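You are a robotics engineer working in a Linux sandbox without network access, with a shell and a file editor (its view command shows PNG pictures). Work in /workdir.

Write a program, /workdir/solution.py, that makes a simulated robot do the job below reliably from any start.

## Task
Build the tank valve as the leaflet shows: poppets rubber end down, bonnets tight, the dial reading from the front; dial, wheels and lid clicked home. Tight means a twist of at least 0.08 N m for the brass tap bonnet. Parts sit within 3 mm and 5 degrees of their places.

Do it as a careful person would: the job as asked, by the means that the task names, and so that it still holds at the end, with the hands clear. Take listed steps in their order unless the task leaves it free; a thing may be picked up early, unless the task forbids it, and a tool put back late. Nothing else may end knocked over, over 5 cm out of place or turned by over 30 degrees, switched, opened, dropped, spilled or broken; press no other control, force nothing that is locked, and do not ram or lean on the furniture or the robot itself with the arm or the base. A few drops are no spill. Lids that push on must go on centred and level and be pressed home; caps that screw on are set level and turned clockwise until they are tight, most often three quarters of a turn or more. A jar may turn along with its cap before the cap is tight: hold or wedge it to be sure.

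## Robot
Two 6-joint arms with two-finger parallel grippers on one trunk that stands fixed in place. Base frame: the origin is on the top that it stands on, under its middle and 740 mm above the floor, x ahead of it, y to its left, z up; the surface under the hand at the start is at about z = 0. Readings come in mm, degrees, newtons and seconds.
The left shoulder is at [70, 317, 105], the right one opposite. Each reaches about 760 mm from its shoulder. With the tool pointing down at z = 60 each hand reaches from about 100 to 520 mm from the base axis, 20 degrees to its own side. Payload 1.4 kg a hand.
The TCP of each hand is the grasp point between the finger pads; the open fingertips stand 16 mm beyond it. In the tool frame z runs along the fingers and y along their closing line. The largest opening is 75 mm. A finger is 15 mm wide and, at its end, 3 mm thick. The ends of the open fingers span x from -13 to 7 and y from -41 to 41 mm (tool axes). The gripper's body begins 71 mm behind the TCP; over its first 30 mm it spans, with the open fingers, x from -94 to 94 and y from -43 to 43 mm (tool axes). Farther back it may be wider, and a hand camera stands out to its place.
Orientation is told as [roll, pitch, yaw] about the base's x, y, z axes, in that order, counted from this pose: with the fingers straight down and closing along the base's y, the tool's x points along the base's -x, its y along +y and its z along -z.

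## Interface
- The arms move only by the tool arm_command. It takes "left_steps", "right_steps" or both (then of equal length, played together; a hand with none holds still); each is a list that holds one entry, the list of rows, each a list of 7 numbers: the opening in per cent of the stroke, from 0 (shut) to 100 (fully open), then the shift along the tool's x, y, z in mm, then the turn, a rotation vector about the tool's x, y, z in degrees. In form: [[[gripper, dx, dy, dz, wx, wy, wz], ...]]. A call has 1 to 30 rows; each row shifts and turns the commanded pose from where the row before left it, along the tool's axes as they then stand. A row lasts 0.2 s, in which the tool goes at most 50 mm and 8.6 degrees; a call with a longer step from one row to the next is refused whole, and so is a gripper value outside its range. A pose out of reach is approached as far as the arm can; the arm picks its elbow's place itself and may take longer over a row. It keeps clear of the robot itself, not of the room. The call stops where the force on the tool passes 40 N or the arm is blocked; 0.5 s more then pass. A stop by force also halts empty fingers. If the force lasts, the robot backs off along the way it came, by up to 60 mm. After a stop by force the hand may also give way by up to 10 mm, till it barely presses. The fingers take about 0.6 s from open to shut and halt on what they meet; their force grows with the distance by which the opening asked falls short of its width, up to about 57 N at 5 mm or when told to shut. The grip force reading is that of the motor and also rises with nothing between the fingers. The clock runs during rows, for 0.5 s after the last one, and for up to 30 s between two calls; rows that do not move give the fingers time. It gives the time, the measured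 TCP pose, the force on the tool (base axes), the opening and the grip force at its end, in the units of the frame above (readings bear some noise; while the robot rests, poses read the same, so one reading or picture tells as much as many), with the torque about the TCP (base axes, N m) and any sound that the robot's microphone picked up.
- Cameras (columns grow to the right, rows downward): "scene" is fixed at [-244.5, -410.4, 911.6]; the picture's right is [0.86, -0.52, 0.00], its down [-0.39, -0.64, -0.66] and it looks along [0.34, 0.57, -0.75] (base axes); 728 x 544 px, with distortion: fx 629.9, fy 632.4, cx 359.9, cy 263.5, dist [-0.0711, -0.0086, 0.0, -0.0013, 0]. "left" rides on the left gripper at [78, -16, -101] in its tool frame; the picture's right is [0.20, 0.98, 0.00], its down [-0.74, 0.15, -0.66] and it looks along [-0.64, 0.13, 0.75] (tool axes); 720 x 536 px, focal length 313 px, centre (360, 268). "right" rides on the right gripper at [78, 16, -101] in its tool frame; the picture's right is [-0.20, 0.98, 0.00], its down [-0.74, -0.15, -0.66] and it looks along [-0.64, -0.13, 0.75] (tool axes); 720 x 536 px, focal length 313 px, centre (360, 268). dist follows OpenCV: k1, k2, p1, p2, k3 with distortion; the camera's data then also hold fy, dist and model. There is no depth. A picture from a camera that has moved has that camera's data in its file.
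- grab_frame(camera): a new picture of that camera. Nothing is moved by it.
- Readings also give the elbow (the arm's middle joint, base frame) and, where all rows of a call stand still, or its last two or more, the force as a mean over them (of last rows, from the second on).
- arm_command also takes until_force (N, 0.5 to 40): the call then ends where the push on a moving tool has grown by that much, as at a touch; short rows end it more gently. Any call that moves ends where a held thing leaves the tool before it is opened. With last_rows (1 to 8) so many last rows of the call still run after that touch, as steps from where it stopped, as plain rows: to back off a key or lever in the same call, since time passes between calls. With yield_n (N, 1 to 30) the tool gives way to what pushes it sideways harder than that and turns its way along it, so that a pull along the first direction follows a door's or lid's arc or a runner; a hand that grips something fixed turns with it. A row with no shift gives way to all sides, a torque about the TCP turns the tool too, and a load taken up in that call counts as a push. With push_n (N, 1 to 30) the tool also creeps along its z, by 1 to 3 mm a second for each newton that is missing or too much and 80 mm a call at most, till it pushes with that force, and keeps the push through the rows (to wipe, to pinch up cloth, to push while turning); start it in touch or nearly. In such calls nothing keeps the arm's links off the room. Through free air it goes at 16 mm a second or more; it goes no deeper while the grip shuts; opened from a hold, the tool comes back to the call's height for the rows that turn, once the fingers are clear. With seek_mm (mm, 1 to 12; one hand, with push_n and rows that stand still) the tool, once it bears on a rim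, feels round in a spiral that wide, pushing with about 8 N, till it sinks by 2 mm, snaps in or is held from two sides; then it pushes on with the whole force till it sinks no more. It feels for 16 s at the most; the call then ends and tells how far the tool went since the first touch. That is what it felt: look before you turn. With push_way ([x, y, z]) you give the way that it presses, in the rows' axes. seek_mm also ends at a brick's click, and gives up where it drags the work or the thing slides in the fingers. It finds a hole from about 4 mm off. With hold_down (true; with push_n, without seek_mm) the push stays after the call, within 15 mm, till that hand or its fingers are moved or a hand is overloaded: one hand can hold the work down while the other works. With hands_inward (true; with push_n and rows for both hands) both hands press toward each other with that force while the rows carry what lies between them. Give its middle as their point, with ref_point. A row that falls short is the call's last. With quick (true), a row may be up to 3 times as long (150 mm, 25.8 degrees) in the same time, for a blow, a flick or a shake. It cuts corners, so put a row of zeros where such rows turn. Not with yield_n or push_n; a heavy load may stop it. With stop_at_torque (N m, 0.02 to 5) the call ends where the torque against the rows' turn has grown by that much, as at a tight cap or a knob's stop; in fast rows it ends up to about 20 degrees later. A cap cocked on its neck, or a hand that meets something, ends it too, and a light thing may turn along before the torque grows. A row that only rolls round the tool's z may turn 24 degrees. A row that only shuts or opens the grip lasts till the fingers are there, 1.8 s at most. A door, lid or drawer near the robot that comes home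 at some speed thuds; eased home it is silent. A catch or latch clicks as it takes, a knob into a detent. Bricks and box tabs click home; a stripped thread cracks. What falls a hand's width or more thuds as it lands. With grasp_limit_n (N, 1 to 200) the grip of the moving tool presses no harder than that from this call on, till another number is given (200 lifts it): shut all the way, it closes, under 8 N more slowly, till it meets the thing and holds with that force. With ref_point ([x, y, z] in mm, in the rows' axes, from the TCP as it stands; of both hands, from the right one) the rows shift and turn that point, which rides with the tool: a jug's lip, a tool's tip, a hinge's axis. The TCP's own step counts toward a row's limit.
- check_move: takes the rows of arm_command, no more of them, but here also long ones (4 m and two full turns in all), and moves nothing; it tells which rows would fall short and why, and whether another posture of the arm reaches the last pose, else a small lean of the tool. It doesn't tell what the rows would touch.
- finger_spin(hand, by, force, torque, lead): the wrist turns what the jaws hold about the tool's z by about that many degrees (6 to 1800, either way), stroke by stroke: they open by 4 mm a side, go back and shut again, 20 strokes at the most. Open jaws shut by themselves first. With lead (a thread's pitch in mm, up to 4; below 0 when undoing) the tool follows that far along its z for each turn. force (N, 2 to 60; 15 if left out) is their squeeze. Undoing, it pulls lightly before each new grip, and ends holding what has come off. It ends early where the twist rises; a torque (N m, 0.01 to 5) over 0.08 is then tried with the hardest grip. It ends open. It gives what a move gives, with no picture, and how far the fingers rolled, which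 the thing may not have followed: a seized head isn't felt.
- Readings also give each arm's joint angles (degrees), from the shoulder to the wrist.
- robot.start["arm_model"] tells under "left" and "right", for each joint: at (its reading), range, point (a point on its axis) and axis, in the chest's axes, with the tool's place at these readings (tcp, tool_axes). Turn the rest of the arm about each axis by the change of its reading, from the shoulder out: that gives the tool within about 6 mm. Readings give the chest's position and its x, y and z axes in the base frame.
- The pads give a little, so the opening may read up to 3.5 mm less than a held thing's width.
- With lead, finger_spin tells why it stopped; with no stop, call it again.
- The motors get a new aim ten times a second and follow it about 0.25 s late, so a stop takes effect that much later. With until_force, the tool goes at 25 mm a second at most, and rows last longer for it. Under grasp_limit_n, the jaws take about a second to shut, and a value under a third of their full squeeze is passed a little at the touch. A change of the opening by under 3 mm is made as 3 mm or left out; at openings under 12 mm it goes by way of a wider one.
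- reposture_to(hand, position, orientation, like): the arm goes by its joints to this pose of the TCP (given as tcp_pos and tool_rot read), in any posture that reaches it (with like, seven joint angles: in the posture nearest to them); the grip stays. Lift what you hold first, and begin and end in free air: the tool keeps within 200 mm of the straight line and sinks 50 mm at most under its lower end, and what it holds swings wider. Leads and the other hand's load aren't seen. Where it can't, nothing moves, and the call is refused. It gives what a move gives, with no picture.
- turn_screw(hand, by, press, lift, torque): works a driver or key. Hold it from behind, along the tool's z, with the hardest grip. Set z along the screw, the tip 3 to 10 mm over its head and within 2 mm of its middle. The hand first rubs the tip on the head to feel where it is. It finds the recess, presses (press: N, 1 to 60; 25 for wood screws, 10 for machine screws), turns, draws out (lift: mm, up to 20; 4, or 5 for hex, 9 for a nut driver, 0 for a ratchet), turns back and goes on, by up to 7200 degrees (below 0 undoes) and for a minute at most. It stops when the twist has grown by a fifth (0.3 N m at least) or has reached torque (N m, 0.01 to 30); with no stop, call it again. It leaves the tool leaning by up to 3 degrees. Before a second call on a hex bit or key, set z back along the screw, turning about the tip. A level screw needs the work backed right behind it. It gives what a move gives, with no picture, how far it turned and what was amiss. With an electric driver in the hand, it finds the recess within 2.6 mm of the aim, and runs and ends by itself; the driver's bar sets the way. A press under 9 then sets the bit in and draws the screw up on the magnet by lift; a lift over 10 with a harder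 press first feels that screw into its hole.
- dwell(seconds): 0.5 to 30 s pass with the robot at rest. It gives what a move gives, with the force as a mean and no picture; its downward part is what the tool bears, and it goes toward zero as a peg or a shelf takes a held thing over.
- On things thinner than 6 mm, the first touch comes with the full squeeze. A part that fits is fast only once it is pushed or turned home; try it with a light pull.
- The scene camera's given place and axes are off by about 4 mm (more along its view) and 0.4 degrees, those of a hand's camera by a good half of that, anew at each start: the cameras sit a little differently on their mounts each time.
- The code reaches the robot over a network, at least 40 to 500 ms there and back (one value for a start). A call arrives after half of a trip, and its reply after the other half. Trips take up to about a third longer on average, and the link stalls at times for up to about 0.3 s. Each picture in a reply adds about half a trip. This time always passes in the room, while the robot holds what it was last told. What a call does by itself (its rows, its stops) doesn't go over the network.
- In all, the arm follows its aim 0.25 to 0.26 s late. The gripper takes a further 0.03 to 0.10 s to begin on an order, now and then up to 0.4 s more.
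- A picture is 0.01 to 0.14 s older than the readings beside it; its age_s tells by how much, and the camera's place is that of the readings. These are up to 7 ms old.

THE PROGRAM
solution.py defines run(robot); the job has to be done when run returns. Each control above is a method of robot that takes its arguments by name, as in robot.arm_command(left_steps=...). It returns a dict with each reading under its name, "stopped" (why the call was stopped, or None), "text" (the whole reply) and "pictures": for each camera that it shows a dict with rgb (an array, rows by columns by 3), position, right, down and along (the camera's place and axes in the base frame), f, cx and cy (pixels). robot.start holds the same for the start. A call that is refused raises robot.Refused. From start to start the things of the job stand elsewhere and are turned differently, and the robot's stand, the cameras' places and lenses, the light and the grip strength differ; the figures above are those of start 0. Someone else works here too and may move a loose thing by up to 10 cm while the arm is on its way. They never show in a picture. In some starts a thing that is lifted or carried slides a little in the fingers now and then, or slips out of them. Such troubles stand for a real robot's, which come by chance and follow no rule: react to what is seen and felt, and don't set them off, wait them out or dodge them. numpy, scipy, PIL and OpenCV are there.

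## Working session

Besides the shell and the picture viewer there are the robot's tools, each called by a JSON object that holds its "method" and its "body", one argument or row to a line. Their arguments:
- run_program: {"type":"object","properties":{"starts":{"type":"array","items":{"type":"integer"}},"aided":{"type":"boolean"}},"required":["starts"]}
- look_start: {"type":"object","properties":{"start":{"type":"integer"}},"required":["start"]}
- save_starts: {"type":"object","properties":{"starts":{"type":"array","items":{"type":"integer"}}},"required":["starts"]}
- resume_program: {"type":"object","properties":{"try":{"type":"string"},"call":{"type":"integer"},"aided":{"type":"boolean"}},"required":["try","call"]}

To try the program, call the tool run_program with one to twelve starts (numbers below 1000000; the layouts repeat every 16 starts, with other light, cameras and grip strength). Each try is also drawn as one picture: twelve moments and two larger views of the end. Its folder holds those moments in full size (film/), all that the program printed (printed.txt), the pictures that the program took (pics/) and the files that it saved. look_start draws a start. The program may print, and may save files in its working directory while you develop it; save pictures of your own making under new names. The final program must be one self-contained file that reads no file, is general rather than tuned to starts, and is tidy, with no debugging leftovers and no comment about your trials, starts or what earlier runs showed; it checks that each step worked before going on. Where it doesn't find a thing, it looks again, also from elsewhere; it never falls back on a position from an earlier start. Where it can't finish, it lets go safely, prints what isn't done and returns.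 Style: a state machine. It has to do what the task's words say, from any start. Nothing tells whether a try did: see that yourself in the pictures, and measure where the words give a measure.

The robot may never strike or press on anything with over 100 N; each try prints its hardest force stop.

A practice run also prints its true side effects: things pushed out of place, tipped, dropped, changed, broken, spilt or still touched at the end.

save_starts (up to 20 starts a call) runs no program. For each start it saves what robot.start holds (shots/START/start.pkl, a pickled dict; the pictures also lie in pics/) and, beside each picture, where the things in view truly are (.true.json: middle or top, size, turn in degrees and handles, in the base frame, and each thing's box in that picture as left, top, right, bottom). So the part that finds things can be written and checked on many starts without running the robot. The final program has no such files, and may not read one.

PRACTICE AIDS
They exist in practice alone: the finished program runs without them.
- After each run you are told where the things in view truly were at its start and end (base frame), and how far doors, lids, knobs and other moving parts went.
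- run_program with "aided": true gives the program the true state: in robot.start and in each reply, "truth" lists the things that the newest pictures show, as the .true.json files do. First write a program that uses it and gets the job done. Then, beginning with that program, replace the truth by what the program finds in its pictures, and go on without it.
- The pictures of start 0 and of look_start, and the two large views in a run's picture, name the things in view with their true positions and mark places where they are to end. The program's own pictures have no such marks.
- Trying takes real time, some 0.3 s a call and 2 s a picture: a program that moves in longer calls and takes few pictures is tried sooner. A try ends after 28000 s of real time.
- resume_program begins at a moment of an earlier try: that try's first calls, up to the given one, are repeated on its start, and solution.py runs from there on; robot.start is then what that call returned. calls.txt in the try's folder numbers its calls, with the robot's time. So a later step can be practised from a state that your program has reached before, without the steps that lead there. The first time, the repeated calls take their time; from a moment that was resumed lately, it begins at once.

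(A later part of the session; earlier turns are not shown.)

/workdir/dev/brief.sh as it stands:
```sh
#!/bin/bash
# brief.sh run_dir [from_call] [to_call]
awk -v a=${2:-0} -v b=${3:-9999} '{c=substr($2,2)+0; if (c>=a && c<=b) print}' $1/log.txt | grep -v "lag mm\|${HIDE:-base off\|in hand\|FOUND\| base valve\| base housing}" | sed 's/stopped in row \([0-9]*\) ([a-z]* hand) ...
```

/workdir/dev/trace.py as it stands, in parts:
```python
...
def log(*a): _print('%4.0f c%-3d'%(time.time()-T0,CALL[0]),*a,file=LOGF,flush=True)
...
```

```bash
cd /workdir; cat > dev/sb.sh <<'E'
#!/bin/bash
# sb.sh run_dir [before] [after]: the log round each setback
for c in $(grep "PRINT Setback" $1/log.txt | awk '{print substr($2,2)}'); do echo "=== $1 call $c"; W=${W:-190} dev/brief.sh $1 $((c-${2:-7})) $((c+${3:-0})) | grep -v "^c[0-9]* \(SURVEY\|PLAN\|RECOVER\)"; done
E
chmod +x dev/sb.sh; W=260 dev/sb.sh runs/025_start153 9 6; dev/sb.sh runs/025_start151 8 0
```

```text
=== runs/025_start153 call 299
c290 check bonnet q0.75 261 at [329.6 -26.9 87.9] tilt 1.4 yaw -0.5
c290 off [-0.4 -0.1 -0.3 -0.8 1.1 0. ] likeness fast True
c290 MOVE rotor left cost 6.5 from [317.5 449.7 10. ] tilt 0/0 w 20 bite 4 final
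c290 APPROACH
c291 arm r 14 t703 tcp [285.3, -300.8, 433.2] F [0.5, -0.9, 0.9] w 34.0 head pan, tilt: [9.5, 54.9]
c292 arm l 16 t707 tcp [315.8, 450.4, 71.3] F [-1.1, -0.1, 0.9] w 42.2 head pan, tilt: [9.5, 54.9]
c293 confirm rotor True at [317.7 449.8 9.8] tilt 0 yaw 105 doubt 1.0 scores [0.77, 0.77]
c293 GRASP
c294 arm l 2 t709 tcp [315.0, 449.4, 49.8] F [-0.5, -1.2, 0.8] w 42.2 head pan, tilt: [9.5, 54.9]
c295 arm l 5 u12 t710 tcp [315.5, 449.4, 24.8] F [-0.3, 1.1, 0.0] w 42.2 head pan, tilt: [9.5, 54.9]
c296 arm l 3 {'grasp_limit_n': 20} t713 tcp [315.6, 450.5, 24.9] F [-0.3, -0.6, 0.5] w 18.8 head pan, tilt: [9.5, 54.9]
c297 arm l 5 t715 tcp [315.9, 450.7, 69.1] F [0.4, -0.2, -1.8] w 18.8 head pan, tilt: [9.5, 54.9]
c298 load rotor q0.92 127 at [317.3 449.9 54.5] tilt 0.4 yaw 105.0
c298 CARRY
c299 arm l 28 t720 tcp [384.6, 190.4, 164.9] F [0.7, 0.0, 0.0] w 4.0 head pan, tilt: [9.5, 54.9] heard: thud stopped in row 17 (left hand): the held thing left the tool; the commanded pose is now the measured one
c299 PRINT Setback: the rotor has slipped out of the fingers
c300 arm l 6 t722 tcp [348.8, 239.4, 272.6] F [0.2, -0.2, 0.4] w 15.0 head pan, tilt: [9.5, 54.9] heard: thud, thud, thud, thud
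c301 view 301 leads [] missing ['rotor']
c302 arm l 16 t728 tcp [283.6, 196.3, 191.5] F [0.3, 0.4, 1.5] w 15.0 head pan, tilt: [9.5, 54.9]
c303 view 303 leads [] missing ['rotor']
c304 arm l 7 t732 tcp [448.3, 227.4, 219.6] F [-2.1, 0.5, -0.9] w 15.0 head pan, tilt: [9.5, 54.9]
c305 view 305 leads [] missing ['rotor']
=== runs/025_start151 call 93
c85 check poppet q0.91 83 at [ 329.2 -126.1 76.8] tilt 0.5 yaw 30.0
c85 off [-0.1 0.1 0.7 -0.5 -0. -0. ] likeness fast False
c85 MOVE left bonnet right cost 4.3 from [138.5 181.6 16.2] tilt 15/15 w 22 bite 4.0 final
c85 APPROACH
c86 arm l 17 t235 tcp [283.8, 299.1, 432.8] F [0.6, -0.7, -2.2] w 20.7
c87 arm r 21 t240 tcp [134.5, 191.6, 82.8] F [-0.7, -2.4, 0.2] w 43.5
c88 confirm bonnet True at [138.5 182.4 16.5] tilt 0 yaw -85 doubt 1.1 scores [0.74, 0.74, 0.74, 0.73]
c88 confirm bonnet True at [233. 255.5 11.8] tilt 90 yaw -152 doubt 1.8 scores [0.61, 0.61, 0.59, 0.41]
c88 GRASP
c89 arm r 2 t243 tcp [133.8, 191.0, 60.8] F [0.2, 2.1, 0.0] w 43.5
c90 arm r 5 u12 t245 tcp [132.8, 191.9, 41.2] F [0.9, -1.1, 1.2] w 43.5
c91 arm r 1 t246 tcp [132.8, 191.8, 41.3] F [-0.4, -0.6, 0.5] w 43.5 right hand out of reach, approached as far as the arm can: row 1 (row 1: the arm would meet the other arm; short by 5.0 m
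c92 arm r 1 t247 tcp [132.8, 191.8, 41.2] F [-0.6, -0.1, 0.5] w 43.5 right hand out of reach, approached as far as the arm can: row 1 (row 1: the arm would meet the other arm; short by 5.0 m
c93 arm r 1 t248 tcp [132.8, 191.8, 41.2] F [-0.1, -0.8, -0.2] w 43.5 right hand out of reach, approached as far as the arm can: row 1 (row 1: the arm would meet the other arm; short by 5.0 
c93 PRINT Setback: the fingers did not get down to the bonnet
=== runs/025_start151 call 104
c96 arm r 13 t256 tcp [131.0, 189.6, 82.8] F [-0.4, 0.1, 0.1] w 43.5
c97 confirm bonnet True at [137.7 182.2 16.9] tilt 0 yaw 35 doubt 1.1 scores [0.72, 0.72, 0.72, 0.7]
c97 GRASP
c98 arm r 2 t258 tcp [129.4, 189.1, 60.6] F [0.9, 2.5, 0.4] w 43.5
c99 arm r 5 u12 t260 tcp [128.7, 189.2, 40.0] F [0.0, 0.7, -0.2] w 43.5
c100 arm r 1 t261 tcp [128.6, 189.2, 40.0] F [-0.2, 1.2, 0.8] w 43.5 right hand out of reach, approached as far as the arm can: row 1 (row 1: the arm would meet the other arm; short by 3.0 m
c101 arm r 1 t262 tcp [128.6, 189.2, 39.9] F [0.5, 1.2, -0.3] w 43.5 right hand out of reach, approached as far as the arm can: row 1 (row 1: the arm would meet the other arm; short by 3.0 m
c102 arm r 1 t264 tcp [128.6, 189.1, 39.9] F [-0.4, -0.3, 0.6] w 43.5
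c103 arm r 3 {'grasp_limit_n': 57.0} t265 tcp [129.0, 189.4, 39.6] F [-0.3, -0.4, 0.3] w 21.1
c104 arm r 5 t267 tcp [130.7, 188.9, 80.1] F [0.1, 0.4, 1.2] w 0.0 stopped in row 5 (right hand): the held thing left the tool; the commanded pose is now the measured one
c104 PRINT Setback: the bonnet has slipped out of the fingers
=== runs/025_start151 call 397
c389 check housing q0.88 663 at [316.3 -98.2 76.7] tilt 0.3 yaw 0.4
c389 off [ 0.9 1.2 -0.9 0.3 -0. 0.4] likeness fast False
c389 MOVE left hose stub right cost 7.0 from [ 401.6 -236.3 18.9] tilt 15/15 w 31.5 bite 5 final
c389 APPROACH
c390 arm r 13 t952 tcp [399.6, -234.6, 88.8] F [0.1, 0.4, 1.0] w 53.4
c391 confirm hose stub True at [ 399.4 -236.8 20. ] tilt 0 yaw 120 doubt 1.1 scores [0.78, 0.78, 0.78, 0.44]
c391 GRASP
c392 arm r 2 t954 tcp [398.9, -235.9, 68.8] F [0.8, 0.5, 1.2] w 53.4
c393 arm r 5 u12 t956 tcp [398.7, -235.8, 43.2] F [0.5, 0.7, 0.8] w 53.4
c394 arm r 3 {'grasp_limit_n': 57.0} t958 tcp [398.4, -235.8, 42.9] F [0.5, 0.9, -0.6] w 30.9
c395 arm r 5 t960 tcp [399.0, -236.0, 86.5] F [0.0, -1.0, -0.9] w 30.9
c396 load hose stub q0.85 415 at [ 399.6 -236.8 63.4] tilt 0.7 yaw 119.0
c396 CARRY
c397 arm r 18 t962 tcp [404.6, -235.1, 148.4] F [-0.1, 0.8, -0.2] w 0.0 stopped in row 4 (right hand): the held thing left the tool; the commanded pose is now the measured one
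c397 PRINT Setback: the hose stub has slipped out of the fingers
=== runs/025_start151 call 422
c414 arm l 20 t1013 tcp [284.9, 299.8, 433.4] F [-0.5, 0.3, 0.7] w 49.0
c415 arm r 23 t1019 tcp [147.6, 100.3, 95.1] F [-0.1, 0.5, -0.3] w 53.0
c416 confirm hose stub True at [150.4 90. 20.5] tilt 0 yaw -121 doubt 1.1 scores [0.78, 0.78, 0.51, 0.46]
c416 GRASP
c417 arm r 2 t1023 tcp [146.9, 100.1, 76.2] F [-0.3, 0.6, 0.8] w 53.0
c418 arm r 6 u12 t1025 tcp [145.3, 100.7, 51.2] F [-0.1, -1.5, 0.5] w 53.0
c419 arm r 3 {'grasp_limit_n': 57.0} t1026 tcp [145.2, 100.5, 50.2] F [0.8, 0.9, 1.2] w 30.9
c420 arm r 5 t1028 tcp [145.8, 100.0, 93.8] F [-0.3, -0.2, -0.6] w 30.9
c421 load hose stub q0.86 414 at [149.7 89.7 63.5] tilt 0.4 yaw -120.9
c421 CARRY
c422 arm r 20 t1031 tcp [148.4, 103.9, 165.8] F [0.5, 0.7, 0.7] w 0.0 stopped in row 4 (right hand): the held thing left the tool; the commanded pose is now the measured one
c422 PRINT Setback: the hose stub has slipped out of the fingers
=== runs/025_start151 call 433
c425 arm r 23 t1052 tcp [285.0, -300.3, 432.7] F [-1.3, -0.4, -1.6] w 15.0
c426 arm l 20 t1057 tcp [202.6, 156.6, 75.6] F [-1.2, 0.4, -0.3] w 49.0
c427 confirm hose stub True at [196.6 150.3 16.3] tilt 90 yaw -63 doubt 1.0 scores [0.66, 0.56, 0.51, 0.48]
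c427 GRASP
c428 arm l 2 t1060 tcp [200.8, 154.6, 56.0] F [-0.5, -0.2, 0.5] w 49.0
c429 arm l 6 u12 t1062 tcp [201.5, 154.4, 31.2] F [0.1, -0.6, 0.9] w 49.0
c430 arm l 3 {'grasp_limit_n': 57.0} t1064 tcp [201.2, 154.7, 30.4] F [0.5, -0.1, -0.6] w 24.8
c431 arm l 5 t1066 tcp [202.1, 154.7, 74.3] F [0.2, -0.6, 0.2] w 24.8
c432 load hose stub q0.74 314 at [197.9 149.6 58. ] tilt 90.5 yaw 19.7
c432 CARRY
c433 arm l 18 t1070 tcp [213.0, 146.3, 151.9] F [-0.9, 0.2, -0.2] w 0.0 heard: thud stopped in row 10 (left hand): the held thing left the tool; the commanded pose is now the measured one
c433 PRINT Setback: the hose stub has slipped out of the fingers
```

```bash
cd /workdir && ls && ls bak | tail -3 && wc -l src/*.py && cp -r src bak/src_023 && ls runs | tail -15
```

```text
__pycache__
bak
dev
pics
runs
shots
solution.py
src
start0
v
src_018
src_022
src_0646
   134 src/a_geometry.py
   155 src/b_shapes.py
   136 src/c_robot.py
   249 src/d_parts.py
   184 src/e_vision.py
   248 src/f_arm.py
   225 src/g_bench.py
   152 src/h_find.py
   282 src/h_spot.py
   222 src/i_plan.py
    62 src/j_search.py
   463 src/k_job.py
  2512 total
023_start10
023_start26
024_start10
025_start138
025_start143
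025_start144
025_start145
025_start146
025_start147
025_start148
025_start149
025_start150
025_start151
025_start152
025_start153
```

```bash
cd /workdir && cat src/a_geometry.py src/b_shapes.py src/c_robot.py src/d_parts.py
```

```text
import enum
import functools
import itertools
import math
import re
from dataclasses import dataclass, field, replace

import cv2
import numpy as np
from scipy.optimize import least_squares
from scipy.spatial import ConvexHull
from scipy.spatial.transform import Rotation

# --------------------------------------------------------------------------------------
# Frames. Lengths are in mm and angles in degrees; a pose is a 4 x 4 matrix.
# --------------------------------------------------------------------------------------

UP = np.array([0.0, 0.0, 1.0])
DOWNWARD = np.diag([-1.0, 1.0, -1.0])       # the tool's axes with the fingers straight down
FINGERTIP = 16.0                            # how far the fingers reach beyond the TCP


def turn(vector):
    """The rotation matrix of a rotation vector."""
    return cv2.Rodrigues(np.radians(np.asarray(vector, float)))[0]


def turn_vector(matrix):
    return Rotation.from_matrix(matrix[:3, :3]).as_rotvec(degrees=True)


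def rot_x(angle):
    c, s = math.cos(math.radians(angle)), math.sin(math.radians(angle))
    return np.array([[1, 0, 0], [0, c, -s], [0, s, c]])


def rot_y(angle):
    c, s = math.cos(math.radians(angle)), math.sin(math.radians(angle))
    return np.array([[c, 0, s], [0, 1, 0], [-s, 0, c]])


def rot_z(angle):
    c, s = math.cos(math.radians(angle)), math.sin(math.radians(angle))
    return np.array([[c, -s, 0], [s, c, 0], [0, 0, 1]])


def pose(place=(0, 0, 0), rotation=None):
    result = np.eye(4)
    result[:3, 3] = place
    if rotation is not None:
        result[:3, :3] = rotation
    return result


def flat(x, y, z=0.0, yaw=0.0):
    """An upright pose."""
    return pose((x, y, z), rot_z(yaw))


def inverse(frame):
    return pose(-frame[:3, :3].T @ frame[:3, 3], frame[:3, :3].T)


def carry(frame, points):
    return np.asarray(points, float) @ frame[:3, :3].T + frame[:3, 3]


def from_step(step):
    """The pose of a shift and a rotation vector (six numbers)."""
    return pose(step[:3], turn(step[3:]))


def to_step(frame):
    return np.r_[frame[:3, 3], turn_vector(frame)]


def slack_about(frame, spreads):
    """The covariance of a step, given its six spreads along and about the axes of a frame."""
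    rotation = frame[:3, :3]
    lever = np.radians(np.cross(frame[:3, 3], rotation.T).T)
    spread = np.block([[rotation, lever], [np.zeros((3, 3)), rotation]]) * spreads
    return spread @ spread.T


def shifted(frame, shift):
    moved = np.array(frame, float)
    moved[..., :3, 3] += shift
    return moved


def raised(frame, height):
    return shifted(frame, UP * height)


def withdrawn(tools, distance):
    """Poses of the tool moved upward, square to the line along which the fingers close."""
    closing = tools[..., :3, 1]
    return shifted(tools, distance * unit(UP - closing * closing[..., 2:]))


def first_of(*poses):
    return next(each for each in poses if each is not None)


def heading(vector):
    return math.degrees(math.atan2(vector[1], vector[0]))


def yaw_of(frame):
    return heading(frame[:3, 0])


def wrap(angle, period=360.0):
    return (angle + period / 2) % period - period / 2


def norm(vector):
    return float(np.linalg.norm(vector))


def unit(vectors):
    vectors = np.asarray(vectors, float)
    return vectors / np.maximum(np.linalg.norm(vectors, axis=-1, keepdims=True), 1e-9)


def angle_between(a, b):
    return math.degrees(math.acos(float(np.clip(unit(a) @ unit(b), -1, 1))))


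def apart(a, b):
    """The horizontal distance between two poses."""
    return norm(a[:2, 3] - b[:2, 3])


# --------------------------------------------------------------------------------------
# Shapes: convex solids, and the edges of them that a camera sees.
# --------------------------------------------------------------------------------------

def ring(radius, z, x=0.0, y=0.0, corners=32, phase=0.0):
    angles = np.radians(phase) + np.arange(corners) * 2 * np.pi / corners
    return np.c_[x + radius * np.cos(angles), y + radius * np.sin(angles), np.full(corners, z)]


def circle(radius, z, x=0.0, y=0.0):
    return ring(radius, z, x, y, corners=96)


def fluted(radius, z, depth, phase=0.0):
    """The outline of a knob with twelve points."""
    inward = depth * np.abs(np.sin(np.arange(72) * np.pi / 6))
    return ring(1.0, 0.0, corners=72, phase=phase) * (radius - inward)[:, None] + UP * z


def rectangle(x0, x1, y0, y1, z):
    return np.array([(x0, y0, z), (x1, y0, z), (x1, y1, z), (x0, y1, z)], float)


def square(half, z):
    return rectangle(-half, half, -half, half, z)


def closed(loop):
    return np.vstack([loop, loop[:1]])


class Solid:
    """The convex body between two rings of points; smooth ones are round.

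    drawn names the edges that show in pictures. paint is given where it is not the part's main one.
    """

    def __init__(self, low, high, smooth=False, drawn="low high sides", paint=None):
        self.low, self.high, self.smooth, self.drawn, self.paint = low, high, smooth, drawn, paint
        self.corners = np.vstack([low, high])
        self.outward = np.cross(np.roll(low, -1, 0) - np.roll(low, 1, 0), high - low)
        faces = ConvexHull(self.corners).equations
        self.faces = faces[np.unique(faces.round(3) + 0.0, axis=0, return_index=True)[1]]

    def moved(self, frame):
        return Solid(carry(frame, self.low), carry(frame, self.high), self.smooth, self.drawn, self.paint)

    def lines(self):
        """The edges that are the same from every side."""
        found = []
        for name, loop in (("low", self.low), ("high", self.high)):
            if name in self.drawn:
                found.append(closed(loop))
        if "sides" in self.drawn and not self.smooth:
            found += [np.array(pair) for pair in zip(self.low, self.high)]
        return found

    def contours(self, eye):
        """The two lines along which a round side turns away from the eye."""
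        if not self.smooth or "sides" not in self.drawn:
            return []
        facing = np.sum(self.outward * (eye - self.low), axis=1)
        found = []
        for i in np.flatnonzero(facing * np.roll(facing, -1) < 0):
            j = (i + 1) % len(facing)
            share = facing[i] / (facing[i] - facing[j])
            found.append(np.array([loop[i] + share * (loop[j] - loop[i])
                                   for loop in (self.low, self.high)]))
        return found

    def crossing(self, points, eye, grow):
        """At what share of the way from each point to the eye it leaves this solid; 0 if it misses it."""
        sides = self.faces[:, :3] @ eye + self.faces[:, 3] - grow
        faces = (self.faces - (0, 0, 0, grow)) / (np.abs(sides[:, None]) + 1e-9)
        heights = faces[:, :3] @ points.T + faces[:, 3:]
        enter, leave = heights[sides <= 0].max(axis=0, initial=0), -heights[sides > 0].max(axis=0, initial=-1e9)
        return np.where(enter < leave, leave / (1 + np.abs(leave)), 0)

    def distance(self, points):
        """A lower bound of the points' distances; below zero inside."""
        return (self.faces[:, :3] @ points.T + self.faces[:, 3:]).max(axis=0)


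def bar(radius, z0, z1, x=0.0, y=0.0, top=None, **looks):
    corners = 72 if radius > 30 else 40
    return Solid(ring(radius, z0, x, y, corners), ring(top or radius, z1, x, y, corners), True, **looks)


def box(x0, x1, y0, y1, z0, z1, drawn="low high sides", paint=None):
    return Solid(rectangle(x0, x1, y0, y1, z0), rectangle(x0, x1, y0, y1, z1), False, drawn, paint)


def dots_along(lines, gap):
    """Points about a gap apart on the polylines, and the lines' directions there."""
    points, directions = [np.zeros((0, 3))], [np.zeros((0, 3))]
    for line in lines:
        legs = np.diff(line, axis=0)
        ends = np.r_[0, np.cumsum(np.linalg.norm(legs, axis=1))]
        count = max(1, round(ends[-1] / gap))
        at = (np.arange(count) + 0.5) * ends[-1] / count
        leg = np.clip(np.searchsorted(ends, at) - 1, 0, len(legs) - 1)
        directions.append(unit(legs[leg]))
        points.append(line[leg] + directions[-1] * (at - ends[leg])[:, None])
    return np.vstack(points), np.vstack(directions)


class Shape:
    """Solids, with further lines on their faces (bores, chamfers, rims)."""

    def __init__(self, solids, lines=()):
        self.solids = list(solids)
        self.lines = list(lines) + [line for solid in self.solids for line in solid.lines()]
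        self.corners = np.vstack([solid.corners for solid in self.solids])
        self.size = np.ptp(self.corners, axis=0)
        self.middle = self.corners.min(axis=0) + self.size / 2
        self.radius = float(np.linalg.norm(self.corners - self.middle, axis=1).max())

    def hides(self, points, eye, grow=-0.15):
        """Which points have the shape between them and the eye."""
        sights, middle = unit(points - eye), self.middle - eye
        passing = np.linalg.norm(middle - sights * np.maximum(sights @ middle, 0)[:, None], axis=1)
        left = passing < self.radius + 2 * max(grow, 0)
        hidden = np.zeros(len(points), bool)
        for solid in self.solids:
            if solid.paint != "clear" and left.any():
                hidden[left] = solid.crossing(points[left], eye, grow) > 0
                left &= ~hidden
        return hidden

    @functools.lru_cache(maxsize=None)
    def dots(self, gap):
        return dots_along(self.lines, gap)

    def edges(self, eye, gap):
        """Points on the edges that can be seen from the eye, and the edges' directions."""
        contours = [line for solid in self.solids for line in solid.contours(eye)]
        gap = 1.1 ** round(math.log(gap, 1.1))
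        points, directions = map(np.vstack, zip(self.dots(gap), dots_along(contours, gap)))
        seen = ~self.hides(points + 0.3 * unit(eye - points), eye)
        return points[seen], directions[seen]

    def skin(self):
        """Points all over the box round the shape."""
        counts = np.ceil(self.size / 14).astype(int) + 1
        lattice = np.stack(np.meshgrid(*(np.linspace(-0.5, 0.5, count) for count in counts)), -1).reshape(-1, 3)
        return self.middle + self.size * lattice[np.abs(lattice).max(axis=1) == 0.5]

    def box_distance(self, points):
        return np.linalg.norm(np.maximum(np.abs(points - self.middle) - self.size / 2, 0), axis=1)

    def distance(self, points):
        return np.min([solid.distance(points) for solid in self.solids], axis=0)


# --------------------------------------------------------------------------------------
# The robot's build. side is +1 for the right arm and -1 for the left one. Joint angles are
# rows of six; most functions take many rows at once.
# --------------------------------------------------------------------------------------

JOINT_LOW = np.array([-148.0, -88, 17, -88, 2, -118])
JOINT_HIGH = np.array([173.0, 118, 175, 88, 178, 118])
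HOME = np.array([0.0, 25, 73, 82, 90, 0])
UPPER_ARM, FOREARM, FOREARM_RISE, WRIST_LINK = 264.0, 245.0, 60.0, 74.0
SHOULDER = np.array([20.0, 0.0, 105.0])
WRIST_TO_TOOL = pose(rotation=rot_y(90)) @ pose((44.0, 0.0, 166.3))
STROKE = 75.0

# Sections of a finger: z in the tool's frame, x of its back edge, and its thickness.
FINGER = np.array([(16, -7, 3), (-12, -28, 8), (-35, -52, 17), (-55, -75, 25.5), (-71, -92, 26)])
FINGER_FRONT = 6.5
# The edges of the right hand's shut fingers that its camera sees: outer outline, inner back edge.
FINGER_EDGES = {
    -1: ([(6.28, -2.64, 13.12), (6.31, -6.54, -11.27), (6.37, -22.6, -50.12), (5.44, -23.43, -68.53)],
         [(-6.78, 0.66, 14.82), (-50.16, -2.11, -33.59)]),
    1: ([(5.59, 3.99, 12.46), (6.43, 8.01, -13.4), (6.26, 25.44, -54.92), (6.3, 25.35, -62.9)],
        [(1.79, -0.97, 11.15), (-65.59, 3.54, -44.4)])}


def hinges(axis, angles):
    """Poses that turn about one of the axes."""
    angles = np.radians(angles)
    frames = np.tile(np.eye(4), (len(angles), 1, 1))
    i, j = (axis + 1) % 3, (axis + 2) % 3
    frames[:, i, i] = frames[:, j, j] = np.cos(angles)
    frames[:, j, i] = np.sin(angles)
    frames[:, i, j] = -frames[:, j, i]
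    return frames


def foot(side):
    return pose((60.0, -300.0 * side, 0.0))


def links(side, joints):
    """The poses of upper arm, forearm, wrist link, roll motor and tool."""
    q = np.atleast_2d(joints).T
    upper = foot(side) @ hinges(2, side * q[0]) @ pose(SHOULDER) @ hinges(1, q[1])
    fore = upper @ pose((0, 0, UPPER_ARM)) @ hinges(1, q[2] - 90)
    wrist = fore @ pose((FOREARM, 0, FOREARM_RISE)) @ hinges(1, q[3])
    motor = wrist @ pose((WRIST_LINK, 0, 0)) @ hinges(2, side * (90 - q[4]))
    return upper, fore, wrist, motor, motor @ hinges(0, side * q[5]) @ WRIST_TO_TOOL


def solve_joints(side, tools):
    """The joint angles that give the tool's poses; NaN where the arm is too short."""
    wrist = inverse(foot(side)) @ np.reshape(tools, (-1, 4, 4)) @ inverse(WRIST_TO_TOOL)
    swing = np.degrees(np.arctan2(wrist[:, 1, 3], wrist[:, 0, 3]))
    m = pose(-SHOULDER) @ hinges(2, -swing) @ wrist
    pitch = np.arctan2(-m[:, 2, 0], m[:, 0, 0])
    out, up = m[:, 0, 3] - WRIST_LINK * np.cos(pitch), m[:, 2, 3] + WRIST_LINK * np.sin(pitch)
    span, lower = np.hypot(out, up), math.hypot(FOREARM, FOREARM_RISE)
    with np.errstate(invalid="ignore"):
        lean = np.arctan2(out, up) - np.arccos((UPPER_ARM ** 2 + span ** 2 - lower ** 2)
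                                               / (2 * UPPER_ARM * span))
        bend = math.atan2(FOREARM_RISE, FOREARM) + np.arccos(
            (span ** 2 - UPPER_ARM ** 2 - lower ** 2) / (2 * UPPER_ARM * lower))
    sway, roll = np.arcsin(np.clip(m[:, 1, 0], -1, 1)), np.arctan2(-m[:, 1, 2], m[:, 1, 1])
    return np.c_[side * swing, np.degrees(np.c_[lean, bend, pitch + np.pi / 2 - lean - bend,
                                                np.pi / 2 - side * sway, side * roll])]


def sag(joints):
    """By how much the joints give under the arm's weight, beyond what their motors tell."""
    q = np.radians(np.atleast_2d(joints).T)
    pitch, none = q[1] + q[2] + q[3] - np.pi / 2, np.zeros_like(q[0])
    return np.c_[none, 0.3 * np.sin(q[1]), none, 0.56 * np.cos(pitch),
                 0.53 * np.sin(pitch) * np.cos(q[4]), none]


def joint_room(joints):
    """How far the joints are from their nearest limit."""
    return np.nan_to_num(np.minimum(joints - JOINT_LOW, JOINT_HIGH - joints).min(axis=-1), nan=-90)


def camera_mount(side):
    along, right = unit([-0.6435, -0.1325 * side, 0.754]), np.array([-0.2035 * side, 0.979, 0])
    right = unit(right - along * (along @ right))
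    return pose((78, 16 * side, -101), np.c_[right, np.cross(along, right), along])


def finger_edges(side, width):
    lines = [(np.array(line) + (0, sign * width / 2, 0)) * (1, side, 1)
             for sign, pair in FINGER_EDGES.items() for line in pair]
    legs = [line[i:i + 2] for line in lines for i in range(len(line) - 1)]
    return Shape([box(-1, 1, -1, 1, -21, -20, drawn="")], legs)


@functools.lru_cache(maxsize=None)
< truncated 14 characters >ape(width):
    """What the gripper hides from its camera."""
    solids = [box(-92, 12, -66, 66, -101, -71)]
    for sign in (-1, 1):
        cuts = [rectangle(back, FINGER_FRONT, sign * width / 2, sign * (width / 2 + thickness), z)
                for z, back, thickness in FINGER]
        solids += [Solid(*pair) for pair in zip(cuts, cuts[1:])]
    return Shape(solids)


@functools.lru_cache(maxsize=None)
def gripper_balls(side, width):
    """Balls (x, y, z, radius) that fill the gripper, in the tool's frame."""
    balls = []
    for z in (14.5, 8, 1, -7, -15, -25, -37, -52, -66):
        back, thickness = (np.interp(-z, -FINGER[:, 0], FINGER[:, k]) for k in (1, 2))
        radius = thickness / 2
        count = math.ceil((FINGER_FRONT - back - thickness) / max(5, 1.3 * radius)) + 1
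        balls += [(x, sign * (width / 2 + radius), z, radius) for sign in (-1, 1)
                  for x in np.linspace(back + radius, FINGER_FRONT - radius, count)]
    balls += [(-87, y, -60, 7) for y in np.linspace(-43, 43, 7)]
    balls += [(x, y, -86, 16) for x in (-78, -55, -30, -6) for y in (-30, 0, 30)]
    balls += [(-44, 0, z, 33) for z in (-115, -145, -170)]
    balls += [(x, 0.2 * x * side, -109, 6) for x in (0, 15, 30, 45, 60)]
    cube = [(x, y, z) for x in (-6, 6) for y in (-6, 6) for z in (-18, -6)]
    balls += [(*point, 8) for point in carry(camera_mount(side), cube)]
    return np.array(balls, float)


LINK_BALLS = [np.array(balls, float) for balls in (
    [(0, 0, z, 45) for z in range(0, 265, 53)],
    [(x, 0, FOREARM_RISE, 38) for x in range(20, 246, 45)],
    [(35, 0, 0, 36), (WRIST_LINK, 0, 68, 42)],
    [(0, 0, 0, 36)])]


def place_balls(frames, balls):
    """The balls carried by each of the frames: an array of frames by balls by four."""
    centres = balls[:, :3] @ frames[:, :3, :3].transpose(0, 2, 1) + frames[:, None, :3, 3]
    return np.concatenate([centres, np.broadcast_to(balls[:, 3:], centres.shape[:2] + (1,))], axis=2)


# --------------------------------------------------------------------------------------
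# The valve and its parts. A part's frame has its origin under its middle as it stands.
# The valve's x points from its front to its back, its y to the left.
# --------------------------------------------------------------------------------------

TANK_TOP, WELL_TOP, TAP_TOP, HOUSING_HEIGHT = 40.0, 73.0, 77.0, 76.0
WELL = (-22.0, 0.0)
LEFT_TAP, RIGHT_TAP = (14.0, 27.0), (14.0, -27.0)
WALL_MIDDLE = 66.7      # of the housing, from its centre
POPPET_HOLES, POPPET_HOLE_FLOOR = (-20.0, 20.0), 10.0
ROUGH = 30.0            # the cost of a grip that will only do for moving a part about on the bench


@dataclass(eq=False)
class Grip:
    spot: np.ndarray    # the tool's axes at the middle of the pinch, in the part's frame
    bite: float         # how far the fingertips reach beyond the spot
    width: float
    cost: float

    @property
    def tool(self):
        return self.spot @ pose((0, 0, self.bite - FINGERTIP))

    def fits(self, shape):
        """Whether the fingers get as far as this width before they meet another part of the shape."""
        balls = gripper_balls(1, round(self.width) + 3)
        return (shape.distance(carry(self.tool, balls[:, :3])) > balls[:, 3]).all()


def pinches(spot, width, yaws=(0, 90, 180, 270), bites=(4.0,), lean=60, cost=0.0, roll=0, step=7.5):
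    """Grips at a spot, turned about the part's z and tilted about their closing line."""
    return [Grip(pose(spot, rot_x(roll) @ rot_z(yaw) @ rot_y(tilt) @ DOWNWARD), bite, width,
                 cost + 3 * rank + min(abs(tilt), 60) ** 2 / 400)
            for yaw in yaws for tilt in np.arange(-lean, lean + 1, step) for rank, bite in enumerate(bites)]


def lying(shape, rotation):
    """The pose of a turned shape that touches the bench, with its middle over the origin."""
    x, y, _ = rotation @ shape.middle
    return pose((-x, -y, -(shape.corners @ rotation[2]).min()), rotation)


ON_SIDE, UPSIDE_DOWN = rot_y(90), rot_y(180)


@dataclass(eq=False)
class Kind:
    name: str
    paint: str
    shape: Shape
    period: float = 360.0       # its outline repeats after this turn about its z; 0 if it is round
    grips: list = field(default_factory=list)
    tumbles: tuple = ()         # how else than upright it can lie on the bench
    squeeze: float = 57.0
    two_ended: bool = False     # whether it is the same upside down

    def __post_init__(self):
        self.rests = [np.eye(4)] + [lying(self.shape, rotation) for rotation in self.tumbles]
        self.grips = [grip for grip in self.grips if grip.fits(self.shape)]
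        self.end_over_end = pose(UP * 2 * self.shape.middle[2], UPSIDE_DOWN)
        self.turns = np.array([flat(0, 0, 0, yaw) for yaw in np.arange(0, 360, self.period or 15)])
        if self.two_ended:
            self.turns = np.vstack([self.turns, self.turns @ self.end_over_end])


@dataclass(eq=False)
class Thing:
    kind: Kind
    pose: np.ndarray
    seated: bool = False
    doubt: float = 0.0      # how far it may be from that pose

    @property
    def middle(self):
        return carry(self.pose, self.kind.shape.middle)

    @property
    def upright(self):
        return self.pose[2, 2] > 0.85

    @property
    def turns(self):
        """The changes of its frame that make no difference. An upright dial shows which way it faces."""
        return self.kind.turns[:1] if self.kind is DIAL and self.upright else self.kind.turns


VALVE = Kind("valve", "red", Shape(
    [bar(100.6, 1.7, 19.6, drawn="low high"), bar(100.5, 19.6, 36.75, top=95.9, drawn="high"),
     bar(88, 30, TANK_TOP, drawn=""), box(-50, 50, -50, 50, TANK_TOP, 44.8, drawn="low high"),
     Solid(square(50, 44.8), square(47.5, 48), drawn="high"),
     bar(44, 48, 61), bar(16.9, 61, WELL_TOP, *WELL)]
    + [bar(12.4, 61, TAP_TOP, *tap) for tap in (LEFT_TAP, RIGHT_TAP)]
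    + [box(25, 42, y - 6, y + 6, 63, 75, drawn="") for _, y in (LEFT_TAP, RIGHT_TAP)]
    + [bar(4.1, 48, 51.2, x, y, drawn="high") for x in (-39, 39) for y in (-39, 39)]
    + [box(-16, 16, -126, 126, 0, 10, drawn="")],
    [closed(circle(10.1, WELL_TOP, *WELL))]
    + [closed(circle(8.1, TAP_TOP, *tap)) for tap in (LEFT_TAP, RIGHT_TAP)]))

LEAFLET = Kind("leaflet", "white", Shape(
    [Solid(rectangle(-96, 96, -210, 210, 0), rectangle(38, 40, -210, 210, 265), drawn="")],
    [closed(np.array([(-96, -210, 0), (-96, 210, 0), (38, 210, 265), (38, -210, 265)], float))]
    + [np.array([(-96, y, 0), (96, y, 0)], float) for y in (-210, 210)]))

STAND = Kind("robot's stand", "black", Shape(
    [bar(60, 0, 110), bar(32, 110, 560), bar(120, 560, 760, 20)]
    + [solid for y in (-300, 300) for solid in (box(26, 100, y - 101, y + 101, 0, 6), bar(45, 6, 125, 65, y))]))

BLOCK = Kind("drilled block", "brown", Shape(
    [box(-39.8, 39.8, -25.85, 25.85, 0.2, 21.85)], [closed(circle(7, 21.85, x)) for x in POPPET_HOLES]), 180)

POPPET = Kind("poppet", "steel", Shape(
    [bar(5.85, 0.5, 2, drawn="low", paint="black"), bar(5.9, 2, 26.75, paint="mirror"),
     bar(5.9, 26.75, 27.65, top=5, drawn="high")]),
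    0, pinches((0, 0, 22), 12, bites=(4, 1), lean=150) + pinches((0, 0, 25), 12, bites=(4, 1), lean=150, cost=2)
    + pinches((0, 0, 6), 12, bites=(4, 1), lean=180, cost=8), (ON_SIDE, UPSIDE_DOWN), 20)

BONNET = Kind("bonnet", "brass", Shape(
    [bar(7.8, 0.7, 6.65, drawn="low sides"),
     Solid(ring(12.6, 6.65, corners=6, phase=30), ring(12.6, 18.2, corners=6, phase=30)),
     bar(10.1, 18.2, 21, drawn="high"), bar(4.6, 21, 30.6, drawn="low sides", paint="mirror"),
     bar(4.6, 30.6, 31.7, top=3.8, drawn="high", paint="steel")]),
    60, pinches((0, 0, 13.5), 22, range(30, 360, 60)) + pinches((0, 0, 13), 25, (0, 180), (4, 1), 180, 10),
    (ON_SIDE,))

ROTOR = Kind("rotor", "black", Shape(
    [bar(9.15, 0.1, 0.95, top=10, drawn="low"), bar(10, 0.95, 19.05), bar(10, 19.05, 19.9, top=9.15, drawn="high"),
     bar(3, 0, 20, drawn="low high", paint="gleam")]),
    0, pinches((0, 0, 15), 20, bites=(4, 1), lean=120), (ON_SIDE,), 20, two_ended=True)

DIAL = Kind("dial", "black", Shape(
    [bar(17.7, 0.1, 13.4, drawn="low sides"), bar(17.7, 13.4, 14.9, top=16.2, drawn="high"),
     bar(16, 14, 14.95, drawn="", paint="white")], [closed(circle(10.2, 0.1))]),
    0, pinches((0, 0, 9), 36, range(0, 360, 15), (4, 1)) + pinches((0, 0, 9), 36, (0, 180), (4, 1), 150)
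    + pinches((0, 0, 4), 36, (0, 180), (5, 3), 180, 4), (ON_SIDE, UPSIDE_DOWN))

WHEEL_SHAPE = Shape(
    [bar(15.75, 5.8, 14.3, drawn=""), bar(15.75, 14.3, 15.8, top=14.4, drawn=""), bar(9.2, 0.2, 5.8)],
    [closed(fluted(radius, z, 1.15, 15)) for radius, z in ((17, 5.8), (17, 14.3), (15.6, 15.85))]
    + [closed(circle(5.05, 0.2))])
RED_WHEEL, GREEN_WHEEL = (
    Kind(colour + " wheel", colour, WHEEL_SHAPE, 30, pinches((0, 0, 11), 33, bites=(4, 1), lean=150)
         + pinches((0, 0, 6), 33, (0, 180), (5, 3), 180, 6), (ON_SIDE, UPSIDE_DOWN)) for colour in ("red", "green"))


def housing_shape(outer=68.3, inner=65.3, top=75.3, floor=2.7, hole=50.6, slot=15.65, sill=37.3):
    solids = []
    for frame in (flat(0, 0), flat(0, 0, 0, 180)):
        solids += [solid.moved(frame) for solid in (
            box(inner, outer, -outer, outer, 0, top, ""), box(-slot, slot, inner, outer, 0, sill, ""),
            box(-outer, -slot, inner, outer, 0, top, ""), box(slot, outer, inner, outer, 0, top, ""),
            box(hole, inner, -inner, inner, 0, floor, ""), box(-inner, inner, hole, inner, 0, floor, ""))]
    lines = [closed(square(*loop)) for loop in ((outer, 0), (inner, floor), (hole, floor), (hole, 0))]
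    for half, bottom in ((outer, 0), (inner, floor)):
        rim = [(-half, top), (-slot, top), (-slot, sill), (slot, sill), (slot, top), (half, top)]
        for side in (-half, half):
            lines += [np.array([(x, side, z) for x, z in leg]) for leg in zip(rim, rim[1:])]
            lines += [np.array([(side, -half, top), (side, half, top)])]
            lines += [np.array([(x, side, bottom), (x, side, top)]) for x in (-half, half)]
    return Shape(solids, lines)


HOUSING = Kind("housing", "yellow", housing_shape(), 180, [
    grip for side in (-WALL_MIDDLE, WALL_MIDDLE) for grip in
    pinches((side, 0, 60), 3, (90, 270), (8,))
    + [grip for x in (-38, 38) for grip in pinches((x, side, 60), 3, (0, 180), (8,), cost=4)]
    + [grip for y in (-30, -15, 15, 30) for grip in pinches((side, y, 66), 3, (90, 270), (6,), 67.5, ROUGH)]])


def stub_shape(faces=(-16.25, -13, -9.5, -6.2), half=19.9, web=15, top=37.7, end=15.25):
    """A plate with a groove round it, and a tube that points along x."""
    axis = pose((0, 0, 20), rot_y(90))
    solids = [box(*faces[:2], -half, half, 0, top, ""), box(*faces[1:3], -web, web, 4, top, ""),
              box(*faces[2:], -half, half, 0, top, ""), bar(12.8, faces[3], end, drawn="high sides").moved(axis),
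              box(faces[3], 5.8, -3, 3, 0, 7.6)]
    side = [(faces[0], half), (faces[1], half), (faces[1], web), (faces[2], web), (faces[2], half), (faces[3], half)]
    rim = closed(np.array([(x, y, top) for x, y in side] + [(x, -y, top) for x, y in side[::-1]]))
    lines = [rim[i:i + 2] for i in range(len(rim) - 1)]
    lines += [np.array([(x, y, 0), (x, y, top)]) for x in faces for y in (-half, half)]
    lines += [np.array([(x, -half, 0), (x, half, 0)]) for x in faces[::3]]
    return Shape(solids, lines + [carry(axis, closed(circle(9.7, x))) for x in (faces[0], end)])


STUB = Kind("hose stub", "black", stub_shape(), 360,
            pinches((-11.2, 0, 33), 40, (0, 180), (4, 2), 120) + pinches((-11.2, 0, 19), 40, (0, 180), (5, 2), 180, 6)
            + pinches((-0.5, 0, 30), 31.5, (90, 270), (5,), cost=3) + pinches((4, 0, 20), 26, (0, 180), (5,), 180, 5)
            + pinches((-0.5, 0, 22), 31.5, (90, 270), (4,), 180, 6)
            + pinches((-11.2, 0, 19), 38, (0, 180), (0, -8), 180, 8, roll=90)
            + [grip for roll in (-32, 32) for grip in pinches((8, 0, 20), 26, (0, 180), cost=ROUGH, roll=roll, step=5)],
            (ON_SIDE @ rot_z(180), ON_SIDE @ rot_z(71.7), ON_SIDE @ rot_z(-71.7), rot_y(167.3), ON_SIDE))

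LID = Kind("lid", "yellow", Shape(
    [box(-68.2, 68.2, -68.2, 68.2, 6, 10.4, "high", "clear"), box(-64, 64, -64, 64, 0, 6, "", "clear"),
     bar(18.1, 9, 26.9, drawn="")]
    + [box(63.3, 68, -68, 68, 9, 10.3, "", "steel").moved(flat(0, 0, 0, yaw)) for yaw in range(0, 360, 90)],
    [closed(line) for line in (square(63.05, 10.4), fluted(19, 9.3, 0.75, 15), fluted(19, 24.85, 0.75, 15),
                               fluted(17, 27, 0.75, 15))]),
    90, pinches((0, 0, 20), 37, range(0, 360, 30), (5, 2)))

LOOSE_THINGS = {HOUSING: 1, LID: 1, BLOCK: 1, DIAL: 1, RED_WHEEL: 1, GREEN_WHEEL: 1,
                BONNET: 2, STUB: 2, ROTOR: 1, POPPET: 2}


@dataclass(eq=False)
class Step:
    """One part's way into its place. Heights are those of the part's origin over the bench."""
    title: str
    kind: Kind
    place: tuple        # in the valve's frame
    clear: float        # from this height it goes straight down
    mouth: float        # here it meets what it goes into
    release: float      # down to here the fingers lead it
    home: float
    base: Kind = VALVE  # what it is lined up with
    yaw: float = 0.0
    press: float = 0.0  # the force that clicks it home

    @property
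    def lift(self):
        return self.clear - self.release

    def goals(self, base):
        """The poses in which the part may be let go, given the pose of the base."""
        turns = self.kind.turns[:1] if self.kind is DIAL else self.kind.turns
        return self.seat(base, self.release) @ turns[turns[:, 2, 2] > 0]

    def seat(self, base, height, like=None):
        """A pose straight over the place, given the pose of the base; as far as may be, turned like another."""
        seat = base @ flat(*self.place, height - TANK_TOP * (self.base is HOUSING), self.yaw)
        if like is None or self.kind is DIAL:
            return seat
        yaw = yaw_of(inverse(seat) @ like)
        return seat @ flat(0, 0, 0, yaw - wrap(yaw, self.kind.period) if self.kind.period >= 90 else yaw)


HOUSING_TOP = TANK_TOP + HOUSING_HEIGHT
SIDES = (("left", LEFT_TAP, 1), ("right", RIGHT_TAP, -1))
LEAFLET_STEPS = (
    [Step(name + " poppet", POPPET, tap, 100, TAP_TOP, 62, 62) for name, tap, _ in SIDES]
    + [Step(name + " bonnet", BONNET, tap, 110, 90, TAP_TOP, 72) for name, tap, _ in SIDES]
    + [Step("rotor", ROTOR, WELL, 103, WELL_TOP, 65, 61.7),
       Step("dial", DIAL, WELL, 108, 82, 75.5, 74.3, press=30),
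       Step("red wheel", RED_WHEEL, LEFT_TAP, 122, 104, 95, 93, press=30),
       Step("green wheel", GREEN_WHEEL, RIGHT_TAP, 122, 104, 95, 93, press=30),
       Step("housing", HOUSING, (0, 0), 122, 48, TANK_TOP, TANK_TOP)]
    + [Step(name + " hose stub", STUB, (0, sign * (WALL_MIDDLE + 11.25)), 132, HOUSING_TOP, 89, 78,
            HOUSING, 90 * sign) for name, _, sign in SIDES]
    + [Step("lid", LID, (0, 0), 134, HOUSING_TOP, 111, 109.3, HOUSING, press=30)])
```

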